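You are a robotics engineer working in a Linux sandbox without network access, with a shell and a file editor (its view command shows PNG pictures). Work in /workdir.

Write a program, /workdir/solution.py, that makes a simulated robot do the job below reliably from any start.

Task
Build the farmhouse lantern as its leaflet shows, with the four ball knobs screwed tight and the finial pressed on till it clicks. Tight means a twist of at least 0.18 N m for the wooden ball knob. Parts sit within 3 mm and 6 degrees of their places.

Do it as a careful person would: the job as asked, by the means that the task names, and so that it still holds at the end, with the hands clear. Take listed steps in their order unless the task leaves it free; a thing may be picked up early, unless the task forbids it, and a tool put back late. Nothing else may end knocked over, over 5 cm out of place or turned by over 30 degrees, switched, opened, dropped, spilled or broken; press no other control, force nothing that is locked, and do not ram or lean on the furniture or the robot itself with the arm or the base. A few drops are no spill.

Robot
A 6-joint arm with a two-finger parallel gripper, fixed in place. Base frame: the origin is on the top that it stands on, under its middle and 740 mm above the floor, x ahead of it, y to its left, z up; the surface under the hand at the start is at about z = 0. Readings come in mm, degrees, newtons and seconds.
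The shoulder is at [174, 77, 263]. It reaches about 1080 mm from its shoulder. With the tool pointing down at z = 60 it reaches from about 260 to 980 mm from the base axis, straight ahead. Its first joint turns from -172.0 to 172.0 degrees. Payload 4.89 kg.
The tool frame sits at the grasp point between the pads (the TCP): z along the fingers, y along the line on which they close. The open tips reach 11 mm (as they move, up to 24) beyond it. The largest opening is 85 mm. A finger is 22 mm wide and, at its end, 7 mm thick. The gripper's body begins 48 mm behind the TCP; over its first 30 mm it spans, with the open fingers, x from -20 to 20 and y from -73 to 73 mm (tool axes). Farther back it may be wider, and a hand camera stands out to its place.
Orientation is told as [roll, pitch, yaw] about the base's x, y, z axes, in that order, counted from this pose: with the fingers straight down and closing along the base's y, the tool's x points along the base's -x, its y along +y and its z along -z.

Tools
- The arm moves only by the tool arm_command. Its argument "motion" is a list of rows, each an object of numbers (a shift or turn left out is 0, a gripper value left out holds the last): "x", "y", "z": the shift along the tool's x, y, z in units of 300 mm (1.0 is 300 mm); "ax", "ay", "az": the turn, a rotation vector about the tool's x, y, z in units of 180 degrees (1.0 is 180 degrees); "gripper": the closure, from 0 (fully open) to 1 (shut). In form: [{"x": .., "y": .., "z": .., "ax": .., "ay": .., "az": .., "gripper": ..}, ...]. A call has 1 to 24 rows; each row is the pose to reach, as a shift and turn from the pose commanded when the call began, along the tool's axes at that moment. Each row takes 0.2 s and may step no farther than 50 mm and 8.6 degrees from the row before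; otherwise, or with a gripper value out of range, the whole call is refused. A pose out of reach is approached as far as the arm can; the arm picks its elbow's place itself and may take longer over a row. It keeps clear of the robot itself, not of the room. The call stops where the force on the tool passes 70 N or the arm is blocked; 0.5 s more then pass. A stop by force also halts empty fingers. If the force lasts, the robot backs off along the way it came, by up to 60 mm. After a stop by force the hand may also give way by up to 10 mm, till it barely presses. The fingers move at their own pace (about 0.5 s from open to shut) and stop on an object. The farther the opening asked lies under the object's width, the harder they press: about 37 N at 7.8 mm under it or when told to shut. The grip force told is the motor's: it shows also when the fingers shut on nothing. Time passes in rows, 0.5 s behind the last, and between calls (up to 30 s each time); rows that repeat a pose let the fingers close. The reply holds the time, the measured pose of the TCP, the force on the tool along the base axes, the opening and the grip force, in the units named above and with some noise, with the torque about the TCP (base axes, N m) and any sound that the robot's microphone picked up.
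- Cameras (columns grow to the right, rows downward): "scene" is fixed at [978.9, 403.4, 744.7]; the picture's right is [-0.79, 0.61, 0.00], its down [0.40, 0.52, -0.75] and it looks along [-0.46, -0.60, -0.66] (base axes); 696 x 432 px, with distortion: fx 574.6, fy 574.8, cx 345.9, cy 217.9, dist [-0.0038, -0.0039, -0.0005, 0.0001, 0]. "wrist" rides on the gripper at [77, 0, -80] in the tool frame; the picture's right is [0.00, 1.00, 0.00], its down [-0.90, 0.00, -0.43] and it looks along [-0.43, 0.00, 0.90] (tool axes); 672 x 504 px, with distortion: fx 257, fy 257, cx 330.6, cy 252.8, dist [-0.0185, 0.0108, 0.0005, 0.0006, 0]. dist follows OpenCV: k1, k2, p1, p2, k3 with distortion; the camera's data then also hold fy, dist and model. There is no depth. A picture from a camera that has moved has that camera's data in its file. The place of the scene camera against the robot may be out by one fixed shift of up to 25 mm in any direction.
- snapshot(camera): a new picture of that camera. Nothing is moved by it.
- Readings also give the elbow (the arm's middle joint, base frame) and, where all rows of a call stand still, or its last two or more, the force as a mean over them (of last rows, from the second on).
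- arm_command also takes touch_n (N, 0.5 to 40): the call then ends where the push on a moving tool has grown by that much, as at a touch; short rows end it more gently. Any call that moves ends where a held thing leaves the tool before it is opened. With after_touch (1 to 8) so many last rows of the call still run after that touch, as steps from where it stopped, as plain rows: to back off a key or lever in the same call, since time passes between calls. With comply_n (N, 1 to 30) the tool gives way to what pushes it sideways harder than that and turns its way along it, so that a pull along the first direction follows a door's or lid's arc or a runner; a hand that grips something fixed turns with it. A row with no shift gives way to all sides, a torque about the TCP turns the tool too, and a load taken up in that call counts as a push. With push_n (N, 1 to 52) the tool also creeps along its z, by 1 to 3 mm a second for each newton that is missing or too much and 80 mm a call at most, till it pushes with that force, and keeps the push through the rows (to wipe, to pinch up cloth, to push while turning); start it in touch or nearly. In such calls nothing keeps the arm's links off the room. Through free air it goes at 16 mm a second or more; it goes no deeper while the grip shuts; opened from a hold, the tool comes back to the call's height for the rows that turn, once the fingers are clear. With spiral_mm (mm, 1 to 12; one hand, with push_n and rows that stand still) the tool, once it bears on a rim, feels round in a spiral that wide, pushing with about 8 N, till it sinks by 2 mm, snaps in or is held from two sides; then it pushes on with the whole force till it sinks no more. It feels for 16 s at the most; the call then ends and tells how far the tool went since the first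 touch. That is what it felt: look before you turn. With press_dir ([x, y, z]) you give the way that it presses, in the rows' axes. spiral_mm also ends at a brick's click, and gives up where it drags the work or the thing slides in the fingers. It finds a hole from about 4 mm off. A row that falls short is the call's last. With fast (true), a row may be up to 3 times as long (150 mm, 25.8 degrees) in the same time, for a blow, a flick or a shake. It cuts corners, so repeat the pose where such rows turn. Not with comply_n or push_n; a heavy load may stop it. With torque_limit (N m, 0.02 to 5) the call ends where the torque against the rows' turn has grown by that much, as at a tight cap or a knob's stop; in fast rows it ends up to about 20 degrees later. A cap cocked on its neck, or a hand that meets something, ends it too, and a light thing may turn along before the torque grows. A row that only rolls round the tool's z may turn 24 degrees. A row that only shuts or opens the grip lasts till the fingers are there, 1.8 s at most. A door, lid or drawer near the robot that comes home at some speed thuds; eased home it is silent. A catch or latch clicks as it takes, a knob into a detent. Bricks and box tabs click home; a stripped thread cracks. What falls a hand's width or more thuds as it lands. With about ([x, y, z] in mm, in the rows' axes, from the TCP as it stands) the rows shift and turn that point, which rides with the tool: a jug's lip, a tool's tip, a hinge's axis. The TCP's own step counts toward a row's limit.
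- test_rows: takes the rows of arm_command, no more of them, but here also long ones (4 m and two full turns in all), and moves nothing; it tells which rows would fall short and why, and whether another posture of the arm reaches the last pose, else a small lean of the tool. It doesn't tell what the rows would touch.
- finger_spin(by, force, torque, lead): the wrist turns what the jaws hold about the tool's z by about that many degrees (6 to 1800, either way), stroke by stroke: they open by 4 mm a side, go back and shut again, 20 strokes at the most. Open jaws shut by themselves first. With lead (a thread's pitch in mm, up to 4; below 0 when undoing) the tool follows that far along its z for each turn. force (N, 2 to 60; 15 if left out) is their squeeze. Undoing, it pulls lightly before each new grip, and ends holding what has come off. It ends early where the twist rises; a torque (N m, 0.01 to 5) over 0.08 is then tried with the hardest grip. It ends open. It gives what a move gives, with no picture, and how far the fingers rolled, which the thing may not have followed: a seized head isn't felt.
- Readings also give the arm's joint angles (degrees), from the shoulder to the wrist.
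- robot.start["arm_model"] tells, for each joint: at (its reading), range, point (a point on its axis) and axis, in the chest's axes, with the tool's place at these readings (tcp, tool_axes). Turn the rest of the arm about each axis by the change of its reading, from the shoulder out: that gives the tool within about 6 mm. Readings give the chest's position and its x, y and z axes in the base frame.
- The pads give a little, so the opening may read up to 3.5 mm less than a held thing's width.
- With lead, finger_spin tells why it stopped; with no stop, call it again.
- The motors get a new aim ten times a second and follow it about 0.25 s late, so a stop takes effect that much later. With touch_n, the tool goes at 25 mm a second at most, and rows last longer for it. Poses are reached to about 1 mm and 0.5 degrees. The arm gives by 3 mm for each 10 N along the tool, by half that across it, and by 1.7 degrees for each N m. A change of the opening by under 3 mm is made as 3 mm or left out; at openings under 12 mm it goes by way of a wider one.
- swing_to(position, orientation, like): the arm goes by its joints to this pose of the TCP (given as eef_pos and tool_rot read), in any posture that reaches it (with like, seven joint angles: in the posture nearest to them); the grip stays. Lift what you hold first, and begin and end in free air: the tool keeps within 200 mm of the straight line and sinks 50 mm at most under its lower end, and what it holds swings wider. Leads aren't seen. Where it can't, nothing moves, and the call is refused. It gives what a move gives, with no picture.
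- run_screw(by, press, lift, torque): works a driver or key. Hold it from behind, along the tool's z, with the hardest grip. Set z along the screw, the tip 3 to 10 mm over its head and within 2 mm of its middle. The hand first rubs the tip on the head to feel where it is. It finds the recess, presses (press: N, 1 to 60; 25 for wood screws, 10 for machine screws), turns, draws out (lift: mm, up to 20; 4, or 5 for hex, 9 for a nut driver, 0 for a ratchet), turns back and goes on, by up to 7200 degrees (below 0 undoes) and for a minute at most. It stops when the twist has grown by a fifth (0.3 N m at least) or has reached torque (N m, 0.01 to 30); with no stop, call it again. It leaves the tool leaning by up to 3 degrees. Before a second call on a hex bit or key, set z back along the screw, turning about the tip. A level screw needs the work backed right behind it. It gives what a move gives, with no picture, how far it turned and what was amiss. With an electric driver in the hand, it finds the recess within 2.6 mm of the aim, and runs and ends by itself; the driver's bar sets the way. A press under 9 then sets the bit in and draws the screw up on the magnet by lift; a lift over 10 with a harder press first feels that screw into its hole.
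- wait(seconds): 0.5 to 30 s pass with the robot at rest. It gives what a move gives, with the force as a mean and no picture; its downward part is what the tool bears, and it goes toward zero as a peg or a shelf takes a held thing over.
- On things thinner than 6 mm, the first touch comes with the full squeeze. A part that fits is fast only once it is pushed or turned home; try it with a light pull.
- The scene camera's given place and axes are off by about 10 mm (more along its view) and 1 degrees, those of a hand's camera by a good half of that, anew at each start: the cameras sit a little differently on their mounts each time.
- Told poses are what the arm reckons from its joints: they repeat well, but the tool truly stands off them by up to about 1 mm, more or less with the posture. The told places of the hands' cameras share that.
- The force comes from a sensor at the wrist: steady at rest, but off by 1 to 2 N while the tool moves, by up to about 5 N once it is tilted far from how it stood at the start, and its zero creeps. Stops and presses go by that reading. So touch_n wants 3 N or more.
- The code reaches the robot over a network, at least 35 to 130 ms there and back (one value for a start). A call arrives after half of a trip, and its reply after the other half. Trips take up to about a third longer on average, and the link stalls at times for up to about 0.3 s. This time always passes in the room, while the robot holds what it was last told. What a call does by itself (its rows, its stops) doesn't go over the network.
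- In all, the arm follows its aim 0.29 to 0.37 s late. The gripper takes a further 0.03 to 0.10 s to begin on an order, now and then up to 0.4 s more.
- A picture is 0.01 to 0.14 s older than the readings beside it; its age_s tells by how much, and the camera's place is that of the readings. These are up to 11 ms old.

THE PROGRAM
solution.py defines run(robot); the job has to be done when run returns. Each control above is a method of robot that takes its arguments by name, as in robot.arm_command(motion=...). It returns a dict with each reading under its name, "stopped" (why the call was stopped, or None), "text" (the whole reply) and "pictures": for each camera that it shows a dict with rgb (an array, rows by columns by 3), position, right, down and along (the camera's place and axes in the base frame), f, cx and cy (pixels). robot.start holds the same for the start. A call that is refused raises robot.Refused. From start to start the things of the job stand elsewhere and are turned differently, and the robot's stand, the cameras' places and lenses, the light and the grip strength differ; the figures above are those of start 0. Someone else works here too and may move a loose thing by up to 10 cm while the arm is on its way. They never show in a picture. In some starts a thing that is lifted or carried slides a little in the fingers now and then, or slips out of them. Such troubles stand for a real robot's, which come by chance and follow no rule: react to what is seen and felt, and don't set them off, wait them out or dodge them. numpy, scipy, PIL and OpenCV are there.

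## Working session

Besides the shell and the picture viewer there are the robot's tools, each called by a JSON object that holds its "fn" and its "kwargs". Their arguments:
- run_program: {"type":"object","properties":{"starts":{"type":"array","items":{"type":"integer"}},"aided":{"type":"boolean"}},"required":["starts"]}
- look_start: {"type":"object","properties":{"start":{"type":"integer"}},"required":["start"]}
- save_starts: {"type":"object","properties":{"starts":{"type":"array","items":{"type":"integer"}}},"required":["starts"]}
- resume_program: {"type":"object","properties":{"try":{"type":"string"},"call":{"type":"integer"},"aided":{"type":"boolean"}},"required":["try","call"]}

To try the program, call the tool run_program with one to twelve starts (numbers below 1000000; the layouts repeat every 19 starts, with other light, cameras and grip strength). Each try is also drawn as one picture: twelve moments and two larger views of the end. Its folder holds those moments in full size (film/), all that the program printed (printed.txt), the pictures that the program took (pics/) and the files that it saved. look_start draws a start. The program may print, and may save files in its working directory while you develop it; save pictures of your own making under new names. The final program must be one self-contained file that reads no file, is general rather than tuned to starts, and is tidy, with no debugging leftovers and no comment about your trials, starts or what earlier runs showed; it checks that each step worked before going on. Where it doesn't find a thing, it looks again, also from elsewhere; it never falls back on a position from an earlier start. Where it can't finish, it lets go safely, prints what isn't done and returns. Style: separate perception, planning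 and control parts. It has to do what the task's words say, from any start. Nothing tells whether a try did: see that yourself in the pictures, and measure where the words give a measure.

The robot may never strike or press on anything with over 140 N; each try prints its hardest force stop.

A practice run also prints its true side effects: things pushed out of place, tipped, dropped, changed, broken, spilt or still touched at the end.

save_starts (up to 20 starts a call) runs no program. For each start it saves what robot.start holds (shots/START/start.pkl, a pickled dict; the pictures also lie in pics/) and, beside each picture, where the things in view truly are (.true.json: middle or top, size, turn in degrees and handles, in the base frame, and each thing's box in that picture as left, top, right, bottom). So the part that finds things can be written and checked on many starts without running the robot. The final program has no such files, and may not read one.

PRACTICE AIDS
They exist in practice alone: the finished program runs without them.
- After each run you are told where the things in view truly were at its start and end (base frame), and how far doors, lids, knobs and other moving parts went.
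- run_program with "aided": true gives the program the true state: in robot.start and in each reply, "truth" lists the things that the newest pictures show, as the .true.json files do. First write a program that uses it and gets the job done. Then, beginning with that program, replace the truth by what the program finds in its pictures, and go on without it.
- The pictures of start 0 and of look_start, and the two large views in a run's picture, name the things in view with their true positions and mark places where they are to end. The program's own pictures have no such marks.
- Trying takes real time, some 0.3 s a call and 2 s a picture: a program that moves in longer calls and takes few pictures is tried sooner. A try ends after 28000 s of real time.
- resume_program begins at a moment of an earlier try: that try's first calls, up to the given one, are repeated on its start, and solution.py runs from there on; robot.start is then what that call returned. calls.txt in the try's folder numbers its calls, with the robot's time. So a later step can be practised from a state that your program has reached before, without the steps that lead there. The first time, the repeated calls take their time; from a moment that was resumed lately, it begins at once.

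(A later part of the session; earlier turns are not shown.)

```bash
cd /workdir && wc -l src/*.py && ls runs | tail -15
```

```text
   118 src/00_head.py
    38 src/10_shapes.py
   197 src/11_solids.py
   116 src/12_kit.py
   149 src/20_camera.py
   113 src/21_fit.py
   262 src/22_search.py
    64 src/23_fixtures.py
   203 src/30_room.py
   293 src/31_plans.py
    98 src/40_arm.py
   490 src/50_job.py
  2141 total
027_start81
027_start82
027_start83
027_start84
027_start85
028_start86
028_start87
028_start88
028_start89
028_start90
028_start91
028_start92
028_start93
028_start94
028_start95
```

```bash
cd /workdir && cat src/30_room.py src/31_plans.py
```

```text
# ======================================================================================================================
# Planning
# ======================================================================================================================

APPROACH = 70.0               # the last stretch to a part runs this far along the fingers


def backed(tool, distance):
    return shifted(tool, -distance * tool[:3, 2])


class Chain:
    """The arm's joints, as the robot describes them."""
    REAR_LIMIT = -120.0       # the room behind the robot is unseen, so its joints stay ahead of this x
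    SWING_LIMIT = -105.5      # beyond this angle of the first joint the forearm nears the post on the stand
    ELBOW_RANGE = (12.0, 157.0)
    SPARE = np.array([5, 5, 0, 5, 5, 12])
    THIN, THICK = 53.0, 70.0  # radii that hold the links and the wrist's first housing, with a margin

    def __init__(self, start):
        model, chest = start["arm_model"], pose(start["chest position"], np.array(start["chest axes"]).T)
        used = np.flatnonzero(np.any(model["axis"], axis=1))
        self.rest, self.limits = np.array(model["at"])[used], np.array(model["range"])[used]
        self.limits += np.c_[self.SPARE, -self.SPARE]
        self.limits[0, 0], self.limits[2] = self.SWING_LIMIT, self.ELBOW_RANGE
        self.points = apply(chest, np.array(model["point"])[used])
        self.axes = unit(np.array(model["axis"])[used] @ chest[:3, :3].T)
        self.tool = chest @ pose(model["tcp"], Rotation.from_matrix(np.array(model["tool_axes"]).T).as_matrix())
        self.hub = self.points[0] * (1, 1, 0)
        self.hand_length = (self.tool[:3, 3] - self.points[4]) @ self.tool[:3, 2]

    def forward(self, joints):
        """The tool's pose, and a point on and the direction of each joint's axis."""
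        frame, points, axes = np.eye(4), [], []
        for point, axis, angle in zip(self.points, self.axes, joints - self.rest):
            points.append(apply(frame, point))
            axes.append(frame[:3, :3] @ axis)
            frame = frame @ about(point, spin(axis, angle))
        return frame @ self.tool, np.array(points), np.array(axes)

    def wrist(self, tool):
        """Bearing and reach of the point where the last two axes meet."""
        place = backed(tool, self.hand_length)[:3, 3] - self.hub
        return np.array([heading(place), np.hypot(*place[:2])])

    def angles(self, target):
        """Joint angles for a pose in the posture of the start, or None."""
        joints, swing = self.rest.copy(), wrap(self.wrist(target)[0] - self.wrist(self.tool)[0])
        joints[0] += swing
        joints[-1] += swing - wrap(hand_yaw(target) - hand_yaw(self.tool))
        for _ in range(25):
            tool, points, axes = self.forward(joints)
            error = np.r_[target[:3, 3] - tool[:3, 3], 5 * turn_of(target @ inv(tool))]
            if np.linalg.norm(error) < 1:
                return np.r_[joints[:-1], wrap(joints[-1])]
            slopes = np.c_[np.radians(np.cross(axes, tool[:3, 3] - points)), 5 * axes].T
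            step = np.linalg.solve(slopes.T @ slopes + 0.05 * np.eye(len(joints)), slopes.T @ error)
            joints += step * min(1, 25 / abs(step).max())
        return None

    def links(self, target):
        """Balls (x, y, z, radius) that hold the forearm and the wrist at a pose; None if the arm would meet itself."""
        joints = self.angles(target)
        if joints is None or (joints < self.limits[:, 0]).any() or (joints > self.limits[:, 1]).any() or joints[4] < 20:
            return None
        points = self.forward(joints)[1]
        hand = np.linspace(target[:3, 3], backed(target, self.hand_length)[:3, 3], 6)
        if (points[2:, 0].min() < self.REAR_LIMIT or np.linalg.norm(hand - points[1], axis=1).min() < 155
                or np.linalg.norm(points[3] - self.hub - 150 * EZ) < 180):
            return None
        elbow, first, second, flange = points[2:]
        spans = [(elbow, first + 32 * unit(first - elbow), self.THIN, 15),
                 (first + 25 * unit(first - second), second + 10 * unit(second - first), self.THICK, 8),
                 (second, hand[-1], self.THIN, 5), (hand[-1], flange, self.THIN, 5)]
        return np.vstack([np.linspace((*a, radius), (*b, radius), count) for a, b, radius, count in spans])


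def grazes(balls, obstacles):
    high = obstacles[obstacles[:, 2] > (balls[:, 2] - balls[:, 3]).min()]
    return bool(len(high)) and (cKDTree(high, balanced_tree=False).query(balls[:, :3])[0] < balls[:, 3]).any()


class Room:
    """What is known of the table: the fixtures, the lantern so far and the loose parts."""
    PLATE = Part(Shape("the stand's plate", [Block((364, 436), 38, 70)], [], 70, 285, BASE.tone), pose(-30 * EX))
    STAND = np.vstack([apply(PLATE.pose, PLATE.shape.solids[0].surface(6.0)),
                       Lathe([(0, 0), (150, 0), (150, 38), (0, 38)]).surface(10.0),
                       Lathe([(0, 72), (36, 72), (36, 800), (0, 800)], (-153, -145)).surface(12.0)])
    FAR, FLOOR_GAP = 25.0, 0.4
    TALLEST_LOOSE = 95.0
    WALLS = np.array([-215.0, -660.0])      # the arm stays at greater x and y than these

    def __init__(self, chain, fixtures, parts):
        self.chain, self.fixtures = chain, fixtures
        self.base = next(part for part in parts if part.shape is BASE)
        self.loose = [part for part in parts if part.shape is not BASE]
        self.built = []
        self.threaded = None      # a part that is on the lantern, while its step is not yet done
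        self.shunned = []         # poses that failed, each with the tool's axes that mattered

    def seat(self, step):
        return Part(step.shape, self.base.pose @ step.seat)

    @property
    def lantern(self):
        return [self.base] + [self.seat(step) for step in self.built]

    @property
    def landmark(self):
        """The part of the lantern that shows best from above."""
        return [part for part in self.lantern if part.shape in (BASE, ROOF)][-1]

    @property
    def parts(self):
        return self.lantern + self.loose + ([self.threaded] if self.threaded else [])

    def missing(self):
        return {shape: count - sum(part.shape is shape for part in self.parts) for shape, count in KIT.items()}

    def without(self, part):
        """The room as it would be with a part taken out that is not yet built in."""
        other = copy.copy(self)
        other.loose = [loose for loose in self.loose if loose is not part]
        other.threaded = None if part is self.threaded else self.threaded
        return other

    def near(self, place, reach):
        return [part for part in self.parts if np.linalg.norm((part.middle - place)[:2]) < reach + part.shape.radius]

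    def obstacles(self, place, reach=420.0):
        points = np.vstack([self.STAND, self.fixtures.points] + [part.surface for part in self.near(place, reach)])
        return points[np.linalg.norm(points[:, :2] - place[:2], axis=1) < reach]

    def hand_gap(self, tool, opening, obstacles):
        """The least distance of the hand from the obstacles, FAR at the most; mat and table count only at a touch."""
        corners, hulls = hand_hulls(round(opening))
        local = apply(inv(tool), obstacles)
        close = ((local > corners.min(0) - self.FAR) & (local < corners.max(0) + self.FAR)).all(1)
        gaps = np.min([(local[close] @ planes[:, :3].T + planes[:, 3]).max(1) for planes in hulls], axis=0)
        on_mat = obstacles[close, 2] == FLOORS[1]
        corners = apply(tool, corners)
        if min(corners[:, 2].min() - FLOORS[0], gaps[on_mat].min(initial=self.FAR)) < self.FLOOR_GAP:
            return 0.0
        return min(gaps[~on_mat].min(initial=self.FAR), (corners[:, :2] - self.WALLS).min())

    def reachable(self, tool, obstacles):
        """Whether the arm can hold this pose with its links clear of everything."""
        if any(np.linalg.norm((tool - bad)[:3, 3]) < 12 and all(angle_between(tool[:3, k], bad[:3, k]) < 7 for k in axes)
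               for bad, axes in self.shunned):
            return False
        links = self.chain.links(tool)
        return links is not None and (links[:, :3] - (*self.WALLS, 20)).min() > 50 and not grazes(links, obstacles)

    def way_gap(self, tool, opening, obstacles, needed):
        """The hand's least gap at a pose and on its way there; 0 if that is under what is needed, or out of reach."""
        above = backed(tool, APPROACH)
        stages = [backed(tool, back) for back in (0, 20, 45)] + [shifted(above, up * EZ) for up in (0, 45, 90)]
        gap = self.FAR
        for stage in stages:
            gap = min(gap, self.hand_gap(stage, opening, obstacles))
            if gap < needed:
                return 0.0
        return gap if all(self.reachable(stages[index], obstacles) for index in (0, 3, 5)) else 0.0

    def route(self, start, goal, opening, held=None):
        """Key poses from one pose to another: up, round the robot above all that is on the way, and down."""
        chain, turn = self.chain, wrap(hand_yaw(goal) - hand_yaw(start))
        first, last = chain.angles(start), chain.angles(goal)
        if first is not None and last is not None:
            by_joints = (last - first)[0] - (last - first)[-1]
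            turn = by_joints + wrap(turn - by_joints)
        leans = [turn_of(end[:3, :3] @ hand_down(hand_yaw(end)).T) for end in (start, goal)]
        count = int(max(np.linalg.norm((goal - start)[:2, 3]) / 38, (abs(turn) + np.linalg.norm(leans[1] - leans[0])) / 7.5)) + 2
        load = np.vstack([hand_hulls(round(opening))[0]] + ([held.surface[::5]] if held else []))
        arc = []
        for (bearing, reach), lean, yaw in zip(np.linspace(chain.wrist(start), chain.wrist(goal), count),
                                               np.linspace(*leans, count), hand_yaw(start) + np.linspace(0, turn, count)):
            rot = spin(lean) @ hand_down(yaw)
            wrist = chain.hub + reach * level(bearing)
            wrist[1] = max(wrist[1], min(backed(end, chain.hand_length)[1, 3] for end in (start, goal)) - 15)
            frame = pose(wrist + chain.hand_length * rot[:, 2] * (1, 1, 0), rot)
            arc.append(shifted(frame, (*np.maximum(self.WALLS - apply(frame, load)[:, :2].min(0), 0), 0)))
        obstacles = self.obstacles((start + goal)[:3, 3] / 2, np.linalg.norm((goal - start)[:2, 3]) / 2 + 320)[::2]
        obstacles = obstacles[(obstacles[:, 2] > FLOORS[1]) & (obstacles[:, 2] < 320)]
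        lantern = np.vstack([part.surface for part in self.near(self.base.middle, 50)])
        heights = np.zeros(len(arc))
        for index, frame in enumerate(arc):
            for points in (apply(frame, load[load[:, 2] > -60]), apply(frame, load[load[:, 2] <= -60])):
                under = ((obstacles[:, :2] > points[:, :2].min(0) - 18) & (obstacles[:, :2] < points[:, :2].max(0) + 18)).all(1)
                top = max(obstacles[under, 2].max(initial=0) + 20, self.TALLEST_LOOSE + 8)
                heights[index] = max(heights[index], top - points[:, 2].min())
            for _ in range(6):
                links = chain.links(shifted(frame, (heights[index] - 15) * EZ))
                if links is None or not grazes(links, lantern):
                    break
                heights[index] += 25
        heights = ndimage.maximum_filter1d(heights, 3)
        heights[[0, -1]] = np.maximum(heights[[0, -1]], (start[2, 3], goal[2, 3]))
        heights = (heights - 35 * abs(np.arange(len(arc)) - np.arange(len(arc))[:, None])).max(1)
        heights = np.minimum(np.maximum.accumulate(heights), np.maximum.accumulate(heights[::-1])[::-1])
        return [shifted(frame, height * EZ) for frame, height in zip(arc, heights)] + [goal]


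LEAST_GAP = 2.5
POKE_OPENING = 5.0            # of the fingers, when they push or draw with their tips
NUDGE_OPENING = 14.0          # the same with room for a rod between them
STANDING = 22.0               # a part that is tilted less counts as standing


@dataclass
class Grasp:
    """A hold on a part."""
    hand: np.ndarray          # in the part's frame
    width: float
    opening: float
    merit: float
    skew: np.ndarray          # of the hand while it closes; the pads then roll the part square

    def tool(self, part):
        return part.pose @ self.skew @ self.hand


def holds(point, rot, depth, width, merit, roll=0):
    """Grasps of one point with the tips that far beyond it, with a wide and a narrow opening."""
    hand = pose(point, rot) @ pose((0, 0, depth - tip_reach(width)))
    return [Grasp(hand, width, width + spare, merit + spare / 4, about(point, spin(EX, roll))) for spare in (18, 10)]


def top_grasps(part, leans, shifts=(0,), raises=(0, 3), rolls=(0,)):
    """Holds on a standing part; only a rail can be taken off its middle, or with the hand rolled to a side."""
    grip, grasps = GRIPS[part.shape], []
    if part.shape is not RAIL:
        shifts = rolls = (0,)
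    for turn, lean, shift, higher, roll in itertools.product(grip.turns, leans, shifts, raises, rolls):
        sine, aslant = np.sin(np.radians(lean)), 0.21 * abs(roll)
        point = shift * EX - 7 * sine * level(turn) + (grip.tips + higher + 11 * abs(sine) + aslant) * EZ
        if grip.tips + higher + 2 * aslant < part.shape.height - 4:
            grasps += holds(point, hand_down(turn, lean), 0, grip.width,
                            -2 * higher - abs(lean) / 3 - abs(shift) / 5 - abs(roll) / 2, roll)
    return grasps


def side_grasps(part, new_tilt):
    """Holds across a round part that does not stand; the hand's lean is shared between now and the new tilt."""
    grip = GRIPS[part.shape]
    return [grasp for off in (0, -5, 5, -10, 10, -20, 20, -32, 32, -45, 45) for turn in (0, 180)
            for depth in (1.3, 2.5, 4, 6, 9, 13) if depth < grip.width / 2 and abs(part.tilt - new_tilt) / 2 + abs(off) < 62
            for grasp in holds((0, 0, grip.waist), spin(EY, off - (part.tilt + new_tilt) / 2) @ hand_down(turn), depth,
                               grip.width, 3 * np.log(depth) - abs(off) / 8)]


def ball_grasps(part):
    """Holds on a knob from any side, however it lies."""
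    back = part.pose[:3, :3].T
    return [grasp for yaw in range(0, 360, 10) for lean in range(-48, 49, 12) for shift in (0, -4, 4)
            for grasp in holds(KNOB.height / 2 * EZ + back @ level(yaw) * shift, back @ hand_down(yaw, lean), 4,
                               KNOB.height, -abs(lean) / 5 - abs(shift))]


def edge_grasps(part):
    """Holds on the faces of a rail that stands on its narrow side."""
    side = np.sign(part.pose[2, 1])
    return [grasp for turn in (0, 180) for lean in (0, -15, 15, -30, 30) for shift in (0, -20, 20)
            for grasp in holds((shift, 7 * side, RAIL.height / 2), spin(EX, -90 * side) @ hand_down(turn, lean), 4,
                               RAIL.height, -abs(lean) / 2 - abs(shift) / 5)]


def best_grasp(room, part, grasps, yaw, usable=None):
    """The grasp with the best mix of merit, room for the hand and a short turn from yaw; None if there is none."""
    obstacles, best = room.without(part).obstacles(part.middle), None
    for grasp in grasps:
        grasp.merit -= abs(wrap(hand_yaw(grasp.tool(part)) - yaw)) / 90
    for grasp in sorted(grasps, key=lambda option: -option.merit):
        tool = grasp.tool(part)
        needed = max(LEAST_GAP, best.merit - grasp.merit if best else 0)
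        if needed < 10 and room.hand_gap(tool, grasp.width, obstacles) > LEAST_GAP:
            gap = min(room.way_gap(tool, grasp.opening, obstacles, needed), 10)
            if gap > needed and (usable is None or usable(grasp)):
                grasp.merit += gap
                best = grasp
    return best


def seated_hand(room, step, held, turn):
    """The hand's pose with the held part on its seat, turned so far about the seat's axis."""
    return room.seat(step).pose @ pose(rot=spin(EZ, turn)) @ inv(held.pose)


def release_height(room, step, tool):
    """How far short of the seat the hand has to let go, and its gap there; the gap is 0 if it has no room."""
    obstacles = room.obstacles(room.base.middle)
    for short in np.arange(0, step.rise - 20, 3.0) if step.shape is RAIL else (0,):
        gap = room.hand_gap(shifted(tool, short * room.base.axis), GRIPS[step.shape].width + 8, obstacles)
        if gap > (3 if step.shape is RAIL else 1):
            return short, gap
    return 0, 0.0


def seating(room, step, held, yaw):
    """The best turn about the seat's axis in which to set the held part on; None if none will do."""
    obstacles, best, best_merit = room.obstacles(room.base.middle), None, -np.inf
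    for turn in GRIPS[step.shape].turns:
        tool = seated_hand(room, step, held, turn)
        short, gap = release_height(room, step, tool)
        merit = min(gap, 10 if short == 0 else 3) - short / 3 - abs(wrap(hand_yaw(tool) - yaw)) / 90
        if gap and merit > best_merit and all(room.reachable(shifted(tool, up * room.base.axis), obstacles)
                                              for up in (short, max(ROD_TOP - step.seat[2, 3], 0) + 40)):
            best, best_merit = turn, merit
    return best


def direct_grasp(room, part, step, yaw):
    """A grasp with which the part can go straight on to the lantern."""
    if part.tilt > STANDING:
        return None
    grasps = top_grasps(part, (0, -12, 12) if part.shape in (RAIL, ROOF) else (0,), (0, -18, 18))
    return best_grasp(room, part, grasps, yaw,
                      lambda grasp: seating(room, step, Part(part.shape, inv(grasp.hand)), yaw) is not None)


def detours(part):
    """Ways to bring a part into a better state, best first: grasps, and the turn in which to set it down."""
    if part.tilt <= STANDING:
        yield top_grasps(part, (0, -12, 12, -24, 24), (0, -25, 25)), np.eye(3)
        yield top_grasps(part, range(-48, 49, 12), (0, -25, 25, -45, 45), (0, 3, 6.8), (0, -8, 8, -15, 15)), np.eye(3)
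    elif part.shape is RAIL:
        yield edge_grasps(part), spin(EX, 46 * np.sign(part.pose[2, 1]))
    elif part.shape is not ROOF:
        yield side_grasps(part, 0), np.eye(3)
        yield side_grasps(part, 90), spin(EY, 90)
    if part.shape is KNOB:
        yield ball_grasps(part), part.pose[:3, :3]


def clears_floor(shape, rot, grasp):
    """Whether the hand stays above the floor when it sets the part down turned like rot."""
    tool = resting(shape, rot, np.zeros(3)).pose @ grasp.hand
    return apply(tool, hand_hulls(round(grasp.width))[0])[:, 2].min() > 1.0


def landing(room, part, grasp, rot, yaw):
    """The part as it would rest on a free, flat place near by, turned like rot; None if there is no such place."""
    shape, fixtures = part.shape, room.fixtures
    spots = apply(fixtures.mat_frame, [(x, y, FLOORS[1]) for x in np.arange(-fixtures.mat_half[0], fixtures.mat_half[0], 25)
                                       for y in np.arange(-fixtures.mat_half[1], fixtures.mat_half[1], 25)])
    things = room.obstacles(part.middle, 2000)
    things = things[things[:, 2] > FLOORS[1]]
    space = np.minimum(cKDTree(things[:, :2]).query(spots[:, :2])[0], fixtures.inside_mat(spots) + 25)
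    reach = np.linalg.norm(spots - room.chain.hub, axis=1)
    cost = (np.linalg.norm(spots - part.middle, axis=1) / 5 - np.minimum(space - shape.radius, 110)
            + np.maximum(abs(reach - 570) - 150, 0) + np.maximum(220 - spots[:, 0], 0))
    order = np.argsort(cost)
    for spot in spots[order[space[order] > 40]][:60]:
        obstacles = room.obstacles(spot)
        options = [resting(shape, spin(EZ, turn) @ rot, spot) for turn in range(0, 360, 30)]
        for down in sorted(options, key=lambda option: abs(wrap(hand_yaw(option.pose @ grasp.hand) - yaw))):
            if (fixtures.inside_mat(down.surface).min() > 8 and down.distance(things).min() > 20
                    and room.way_gap(down.pose @ grasp.hand, grasp.width + 8, obstacles, 12)
                    and (abs(down.tilt - 90) > 30 or best_grasp(room, tidied(down), upright_grasps(tidied(down)), yaw))):
                return down
    return None


def upright_grasps(part):
    return [grasp for grasp in side_grasps(part, 0) if clears_floor(part.shape, np.eye(3), grasp)]


def plan_pick(room, part, step, yaw):
    """How to take a part: a grasp, and where to set it down if it can't go straight on to the lantern; or None."""
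    room = room.without(part)
    grasp = direct_grasp(room, part, step, yaw)
    if grasp:
        return grasp, None
    for grasps, rot in detours(part):
        grasp = best_grasp(room, part, [grasp for grasp in grasps if clears_floor(part.shape, rot, grasp)], yaw)
        down = grasp and landing(room, part, grasp, rot, hand_yaw(grasp.tool(part)))
        if down:
            return grasp, down
    return None


def finger_tips(opening):
    return box_corners((-11, -opening / 2 - 7, 0), (11, opening / 2 + 7, tip_reach(opening)))


def poke(point, rot, opening):
    """The pose of the hand, so turned, with the lowest corner or edge of its finger tips at a point."""
    corners = finger_tips(opening) @ rot.T
    return pose(point - corners[corners[:, 2] < corners[:, 2].min() + 0.1].mean(0), rot)


def plan_nudge(room, rail, seat, yaw):
    """For a rail that has jammed askew on its rods: poses that touch its higher end and push it home; or None."""
    obstacles, options = room.without(rail).obstacles(rail.middle), []
    end = 1 if rail.pose[:3, 0] @ seat.axis > 0 else -1
    for along, way, lean, turn in itertools.product((25, 58), range(0, 360, 15), (25, 37, 50), range(0, 360, 90)):
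        hand = poke((end * along, 0, RAIL.height), spin(level(way + 90), lean) @ hand_down(way + turn), NUDGE_OPENING)
        last = seat.pose @ hand
        gap = room.hand_gap(last, NUDGE_OPENING, obstacles)
        if gap > LEAST_GAP:
            first = shifted(last, (rail.at(RAIL.height, end * along) - seat.at(RAIL.height, end * along)) @ seat.axis * seat.axis)
            options.append((min(gap, 6) + along / 15 - lean / 20 - abs(wrap(hand_yaw(last) - yaw)) / 90, first, last))
    for _, first, last in sorted(options, key=lambda option: -option[0]):
        if all(room.way_gap(tool, NUDGE_OPENING, obstacles, LEAST_GAP) for tool in (shifted(first, 8 * seat.axis), last)):
            return first, last
    return None


def towed(rail, hole, pull):
    """A rail after one of its holes was drawn along; the other end trails."""
    end = hole + pull
    tail = 2 * rail.at(RAIL.height) - hole
    for place in np.linspace(hole, end, 8):
        tail = place + 2 * ROD_OFFSET * unit((tail - place) * (1, 1, 0))
    return Part(RAIL, pose((end + tail) / 2 - RAIL.height * EZ, spin(EZ, heading(end - tail))))


def plan_tow(room, rail, step, yaw):
    """For a rail that can't be gripped: a pose with a finger's corner in its hole, and a pull that frees it; or None."""
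    room = room.without(rail)
    obstacles, options = room.obstacles(rail.middle), []
    things = obstacles[obstacles[:, 2] > FLOORS[1]]
    for end, way, turn in itertools.product((-ROD_OFFSET, ROD_OFFSET), range(0, 360, 20), range(45, 360, 90)):
        hole, rot = rail.at(RAIL.height, end), spin(level(way + 90), 40) @ hand_down(way + turn)
        hole[2] = room.fixtures.floor(hole) + RAIL.height
        tool = poke(hole, rot, POKE_OPENING)
        gap = room.way_gap(tool, POKE_OPENING, obstacles, LEAST_GAP)
        for pull in (far * level(way + aside) for aside in (0, -25, 25, -50, 50) for far in (60, 100) if gap):
            after = towed(rail, hole, pull)
            if room.fixtures.floor(hole + pull) == room.fixtures.floor(hole):
                merit = min(gap, 6) * 3 + min(after.distance(things, 60).min(), 50) - abs(wrap(hand_yaw(tool) - yaw)) / 90
                options.append((merit, tool, pull, after))
    for _, tool, pull, after in sorted(options, key=lambda option: -option[0])[:40]:
        if (all(room.way_gap(shifted(tool, share * pull), POKE_OPENING, obstacles, LEAST_GAP) for share in (0.25, 0.5, 0.75, 1))
                and plan_pick(room, after, step, yaw)):
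            return tool, pull, after
    return None


def free_shifts(room, part):
    """Level shifts along which a part can slide into the open, shortest first."""
    things, shifts, floor = room.obstacles(part.middle, 250 + part.shape.radius), [], room.fixtures.floor
    things = things[(things[:, 2] > FLOORS[1]) & (things[:, 2] < part.surface[:, 2].max() + 60)]
    least = min(part.distance(things).min(initial=6), 6) - 1.5
    for ahead in map(level, range(0, 360, 10)):
        for far in range(10, 181, 10):
            after = part.moved(pose(far * ahead))
            gap = after.distance(things, 60).min(initial=60)
            if gap < least or floor(after.middle) > floor(part.middle) or room.fixtures.inside_mat(after.middle) < -120:
                break
            if gap > 28:
                shifts.append((far + 10) * ahead)
                break
    return sorted(shifts, key=np.linalg.norm)


def plan_shove(room, part):
    """For any part that can't be gripped: a pose with the finger tips behind it, and a push that frees it; or None."""
    room = room.without(part)
    obstacles, low = room.obstacles(part.middle, 320), np.r_[part.middle[:2], room.fixtures.floor(part.middle) + 4]
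    for shift, aside in itertools.product(free_shifts(room, part), (0, -7, 7, -13, 13)):
        ahead, way = unit(shift), heading(shift)
        rear = low + (((part.surface - low) @ ahead).min() - 5) * ahead + aside * level(way + 90)
        for lean, side, turn in itertools.product((25, 45), (0, -40, 40, -75, 75), range(0, 360, 90)):
            tool = poke(rear, spin(level(way + side - 90), lean) @ hand_down(way + turn), POKE_OPENING)
            tool = shifted(tool, -((apply(tool, finger_tips(POKE_OPENING)) - rear) @ ahead).max() * ahead)
            if all(room.way_gap(shifted(tool, share * shift), POKE_OPENING, obstacles, LEAST_GAP) for share in (0, 0.5, 1)):
                return tool, shift, part.moved(pose(shift - 5 * ahead))
    return None


def easiest(room, step, yaw):
    """The loose part that suits the step best, or None."""
    def ease(part):
        grasp = direct_grasp(room, part, step, yaw)
        return (grasp.merit if grasp else -30) + 20 * part.score - np.linalg.norm(part.middle - room.base.middle) / 100

    parts = [part for part in room.loose if part.shape is step.shape]
    return max(parts, key=ease) if len(parts) > 1 else next(iter(parts), None)


def look_poses(room, place, yaw, distance, views, screens):
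    """Yields poses from which the camera sees a place past the screens, from another side than in the views so far."""
    obstacles = room.obstacles(place)
    options = [(abs(turn) / 15 + lean / 10 + farther / 15,
                backed(pose(place, spin(level(side), lean) @ hand_down(yaw + turn)), distance + farther))
               for turn in (0, -45, 45, -90, 90, -135, 135, 180) for lean in (0, 20, 36) for farther in (0, 45, 100)
               for side in range(0, 360, 45 if lean else 360)]
    for _, tool in sorted(options, key=lambda option: option[0]):
        sight = apply(tool, CAMERA_PLACE) - place
        if (angle_between(sight, EZ) < 48 and all(angle_between(sight, view.eye - place) > 25 for view in views)
                and all(screen.distance(place + unit(sight) * SIGHT_STEPS[4:, None]).min() > 10 for screen in screens)
                and room.hand_gap(tool, FULL_OPENING, obstacles) > 15 and room.reachable(tool, obstacles)):
            yield tool
```

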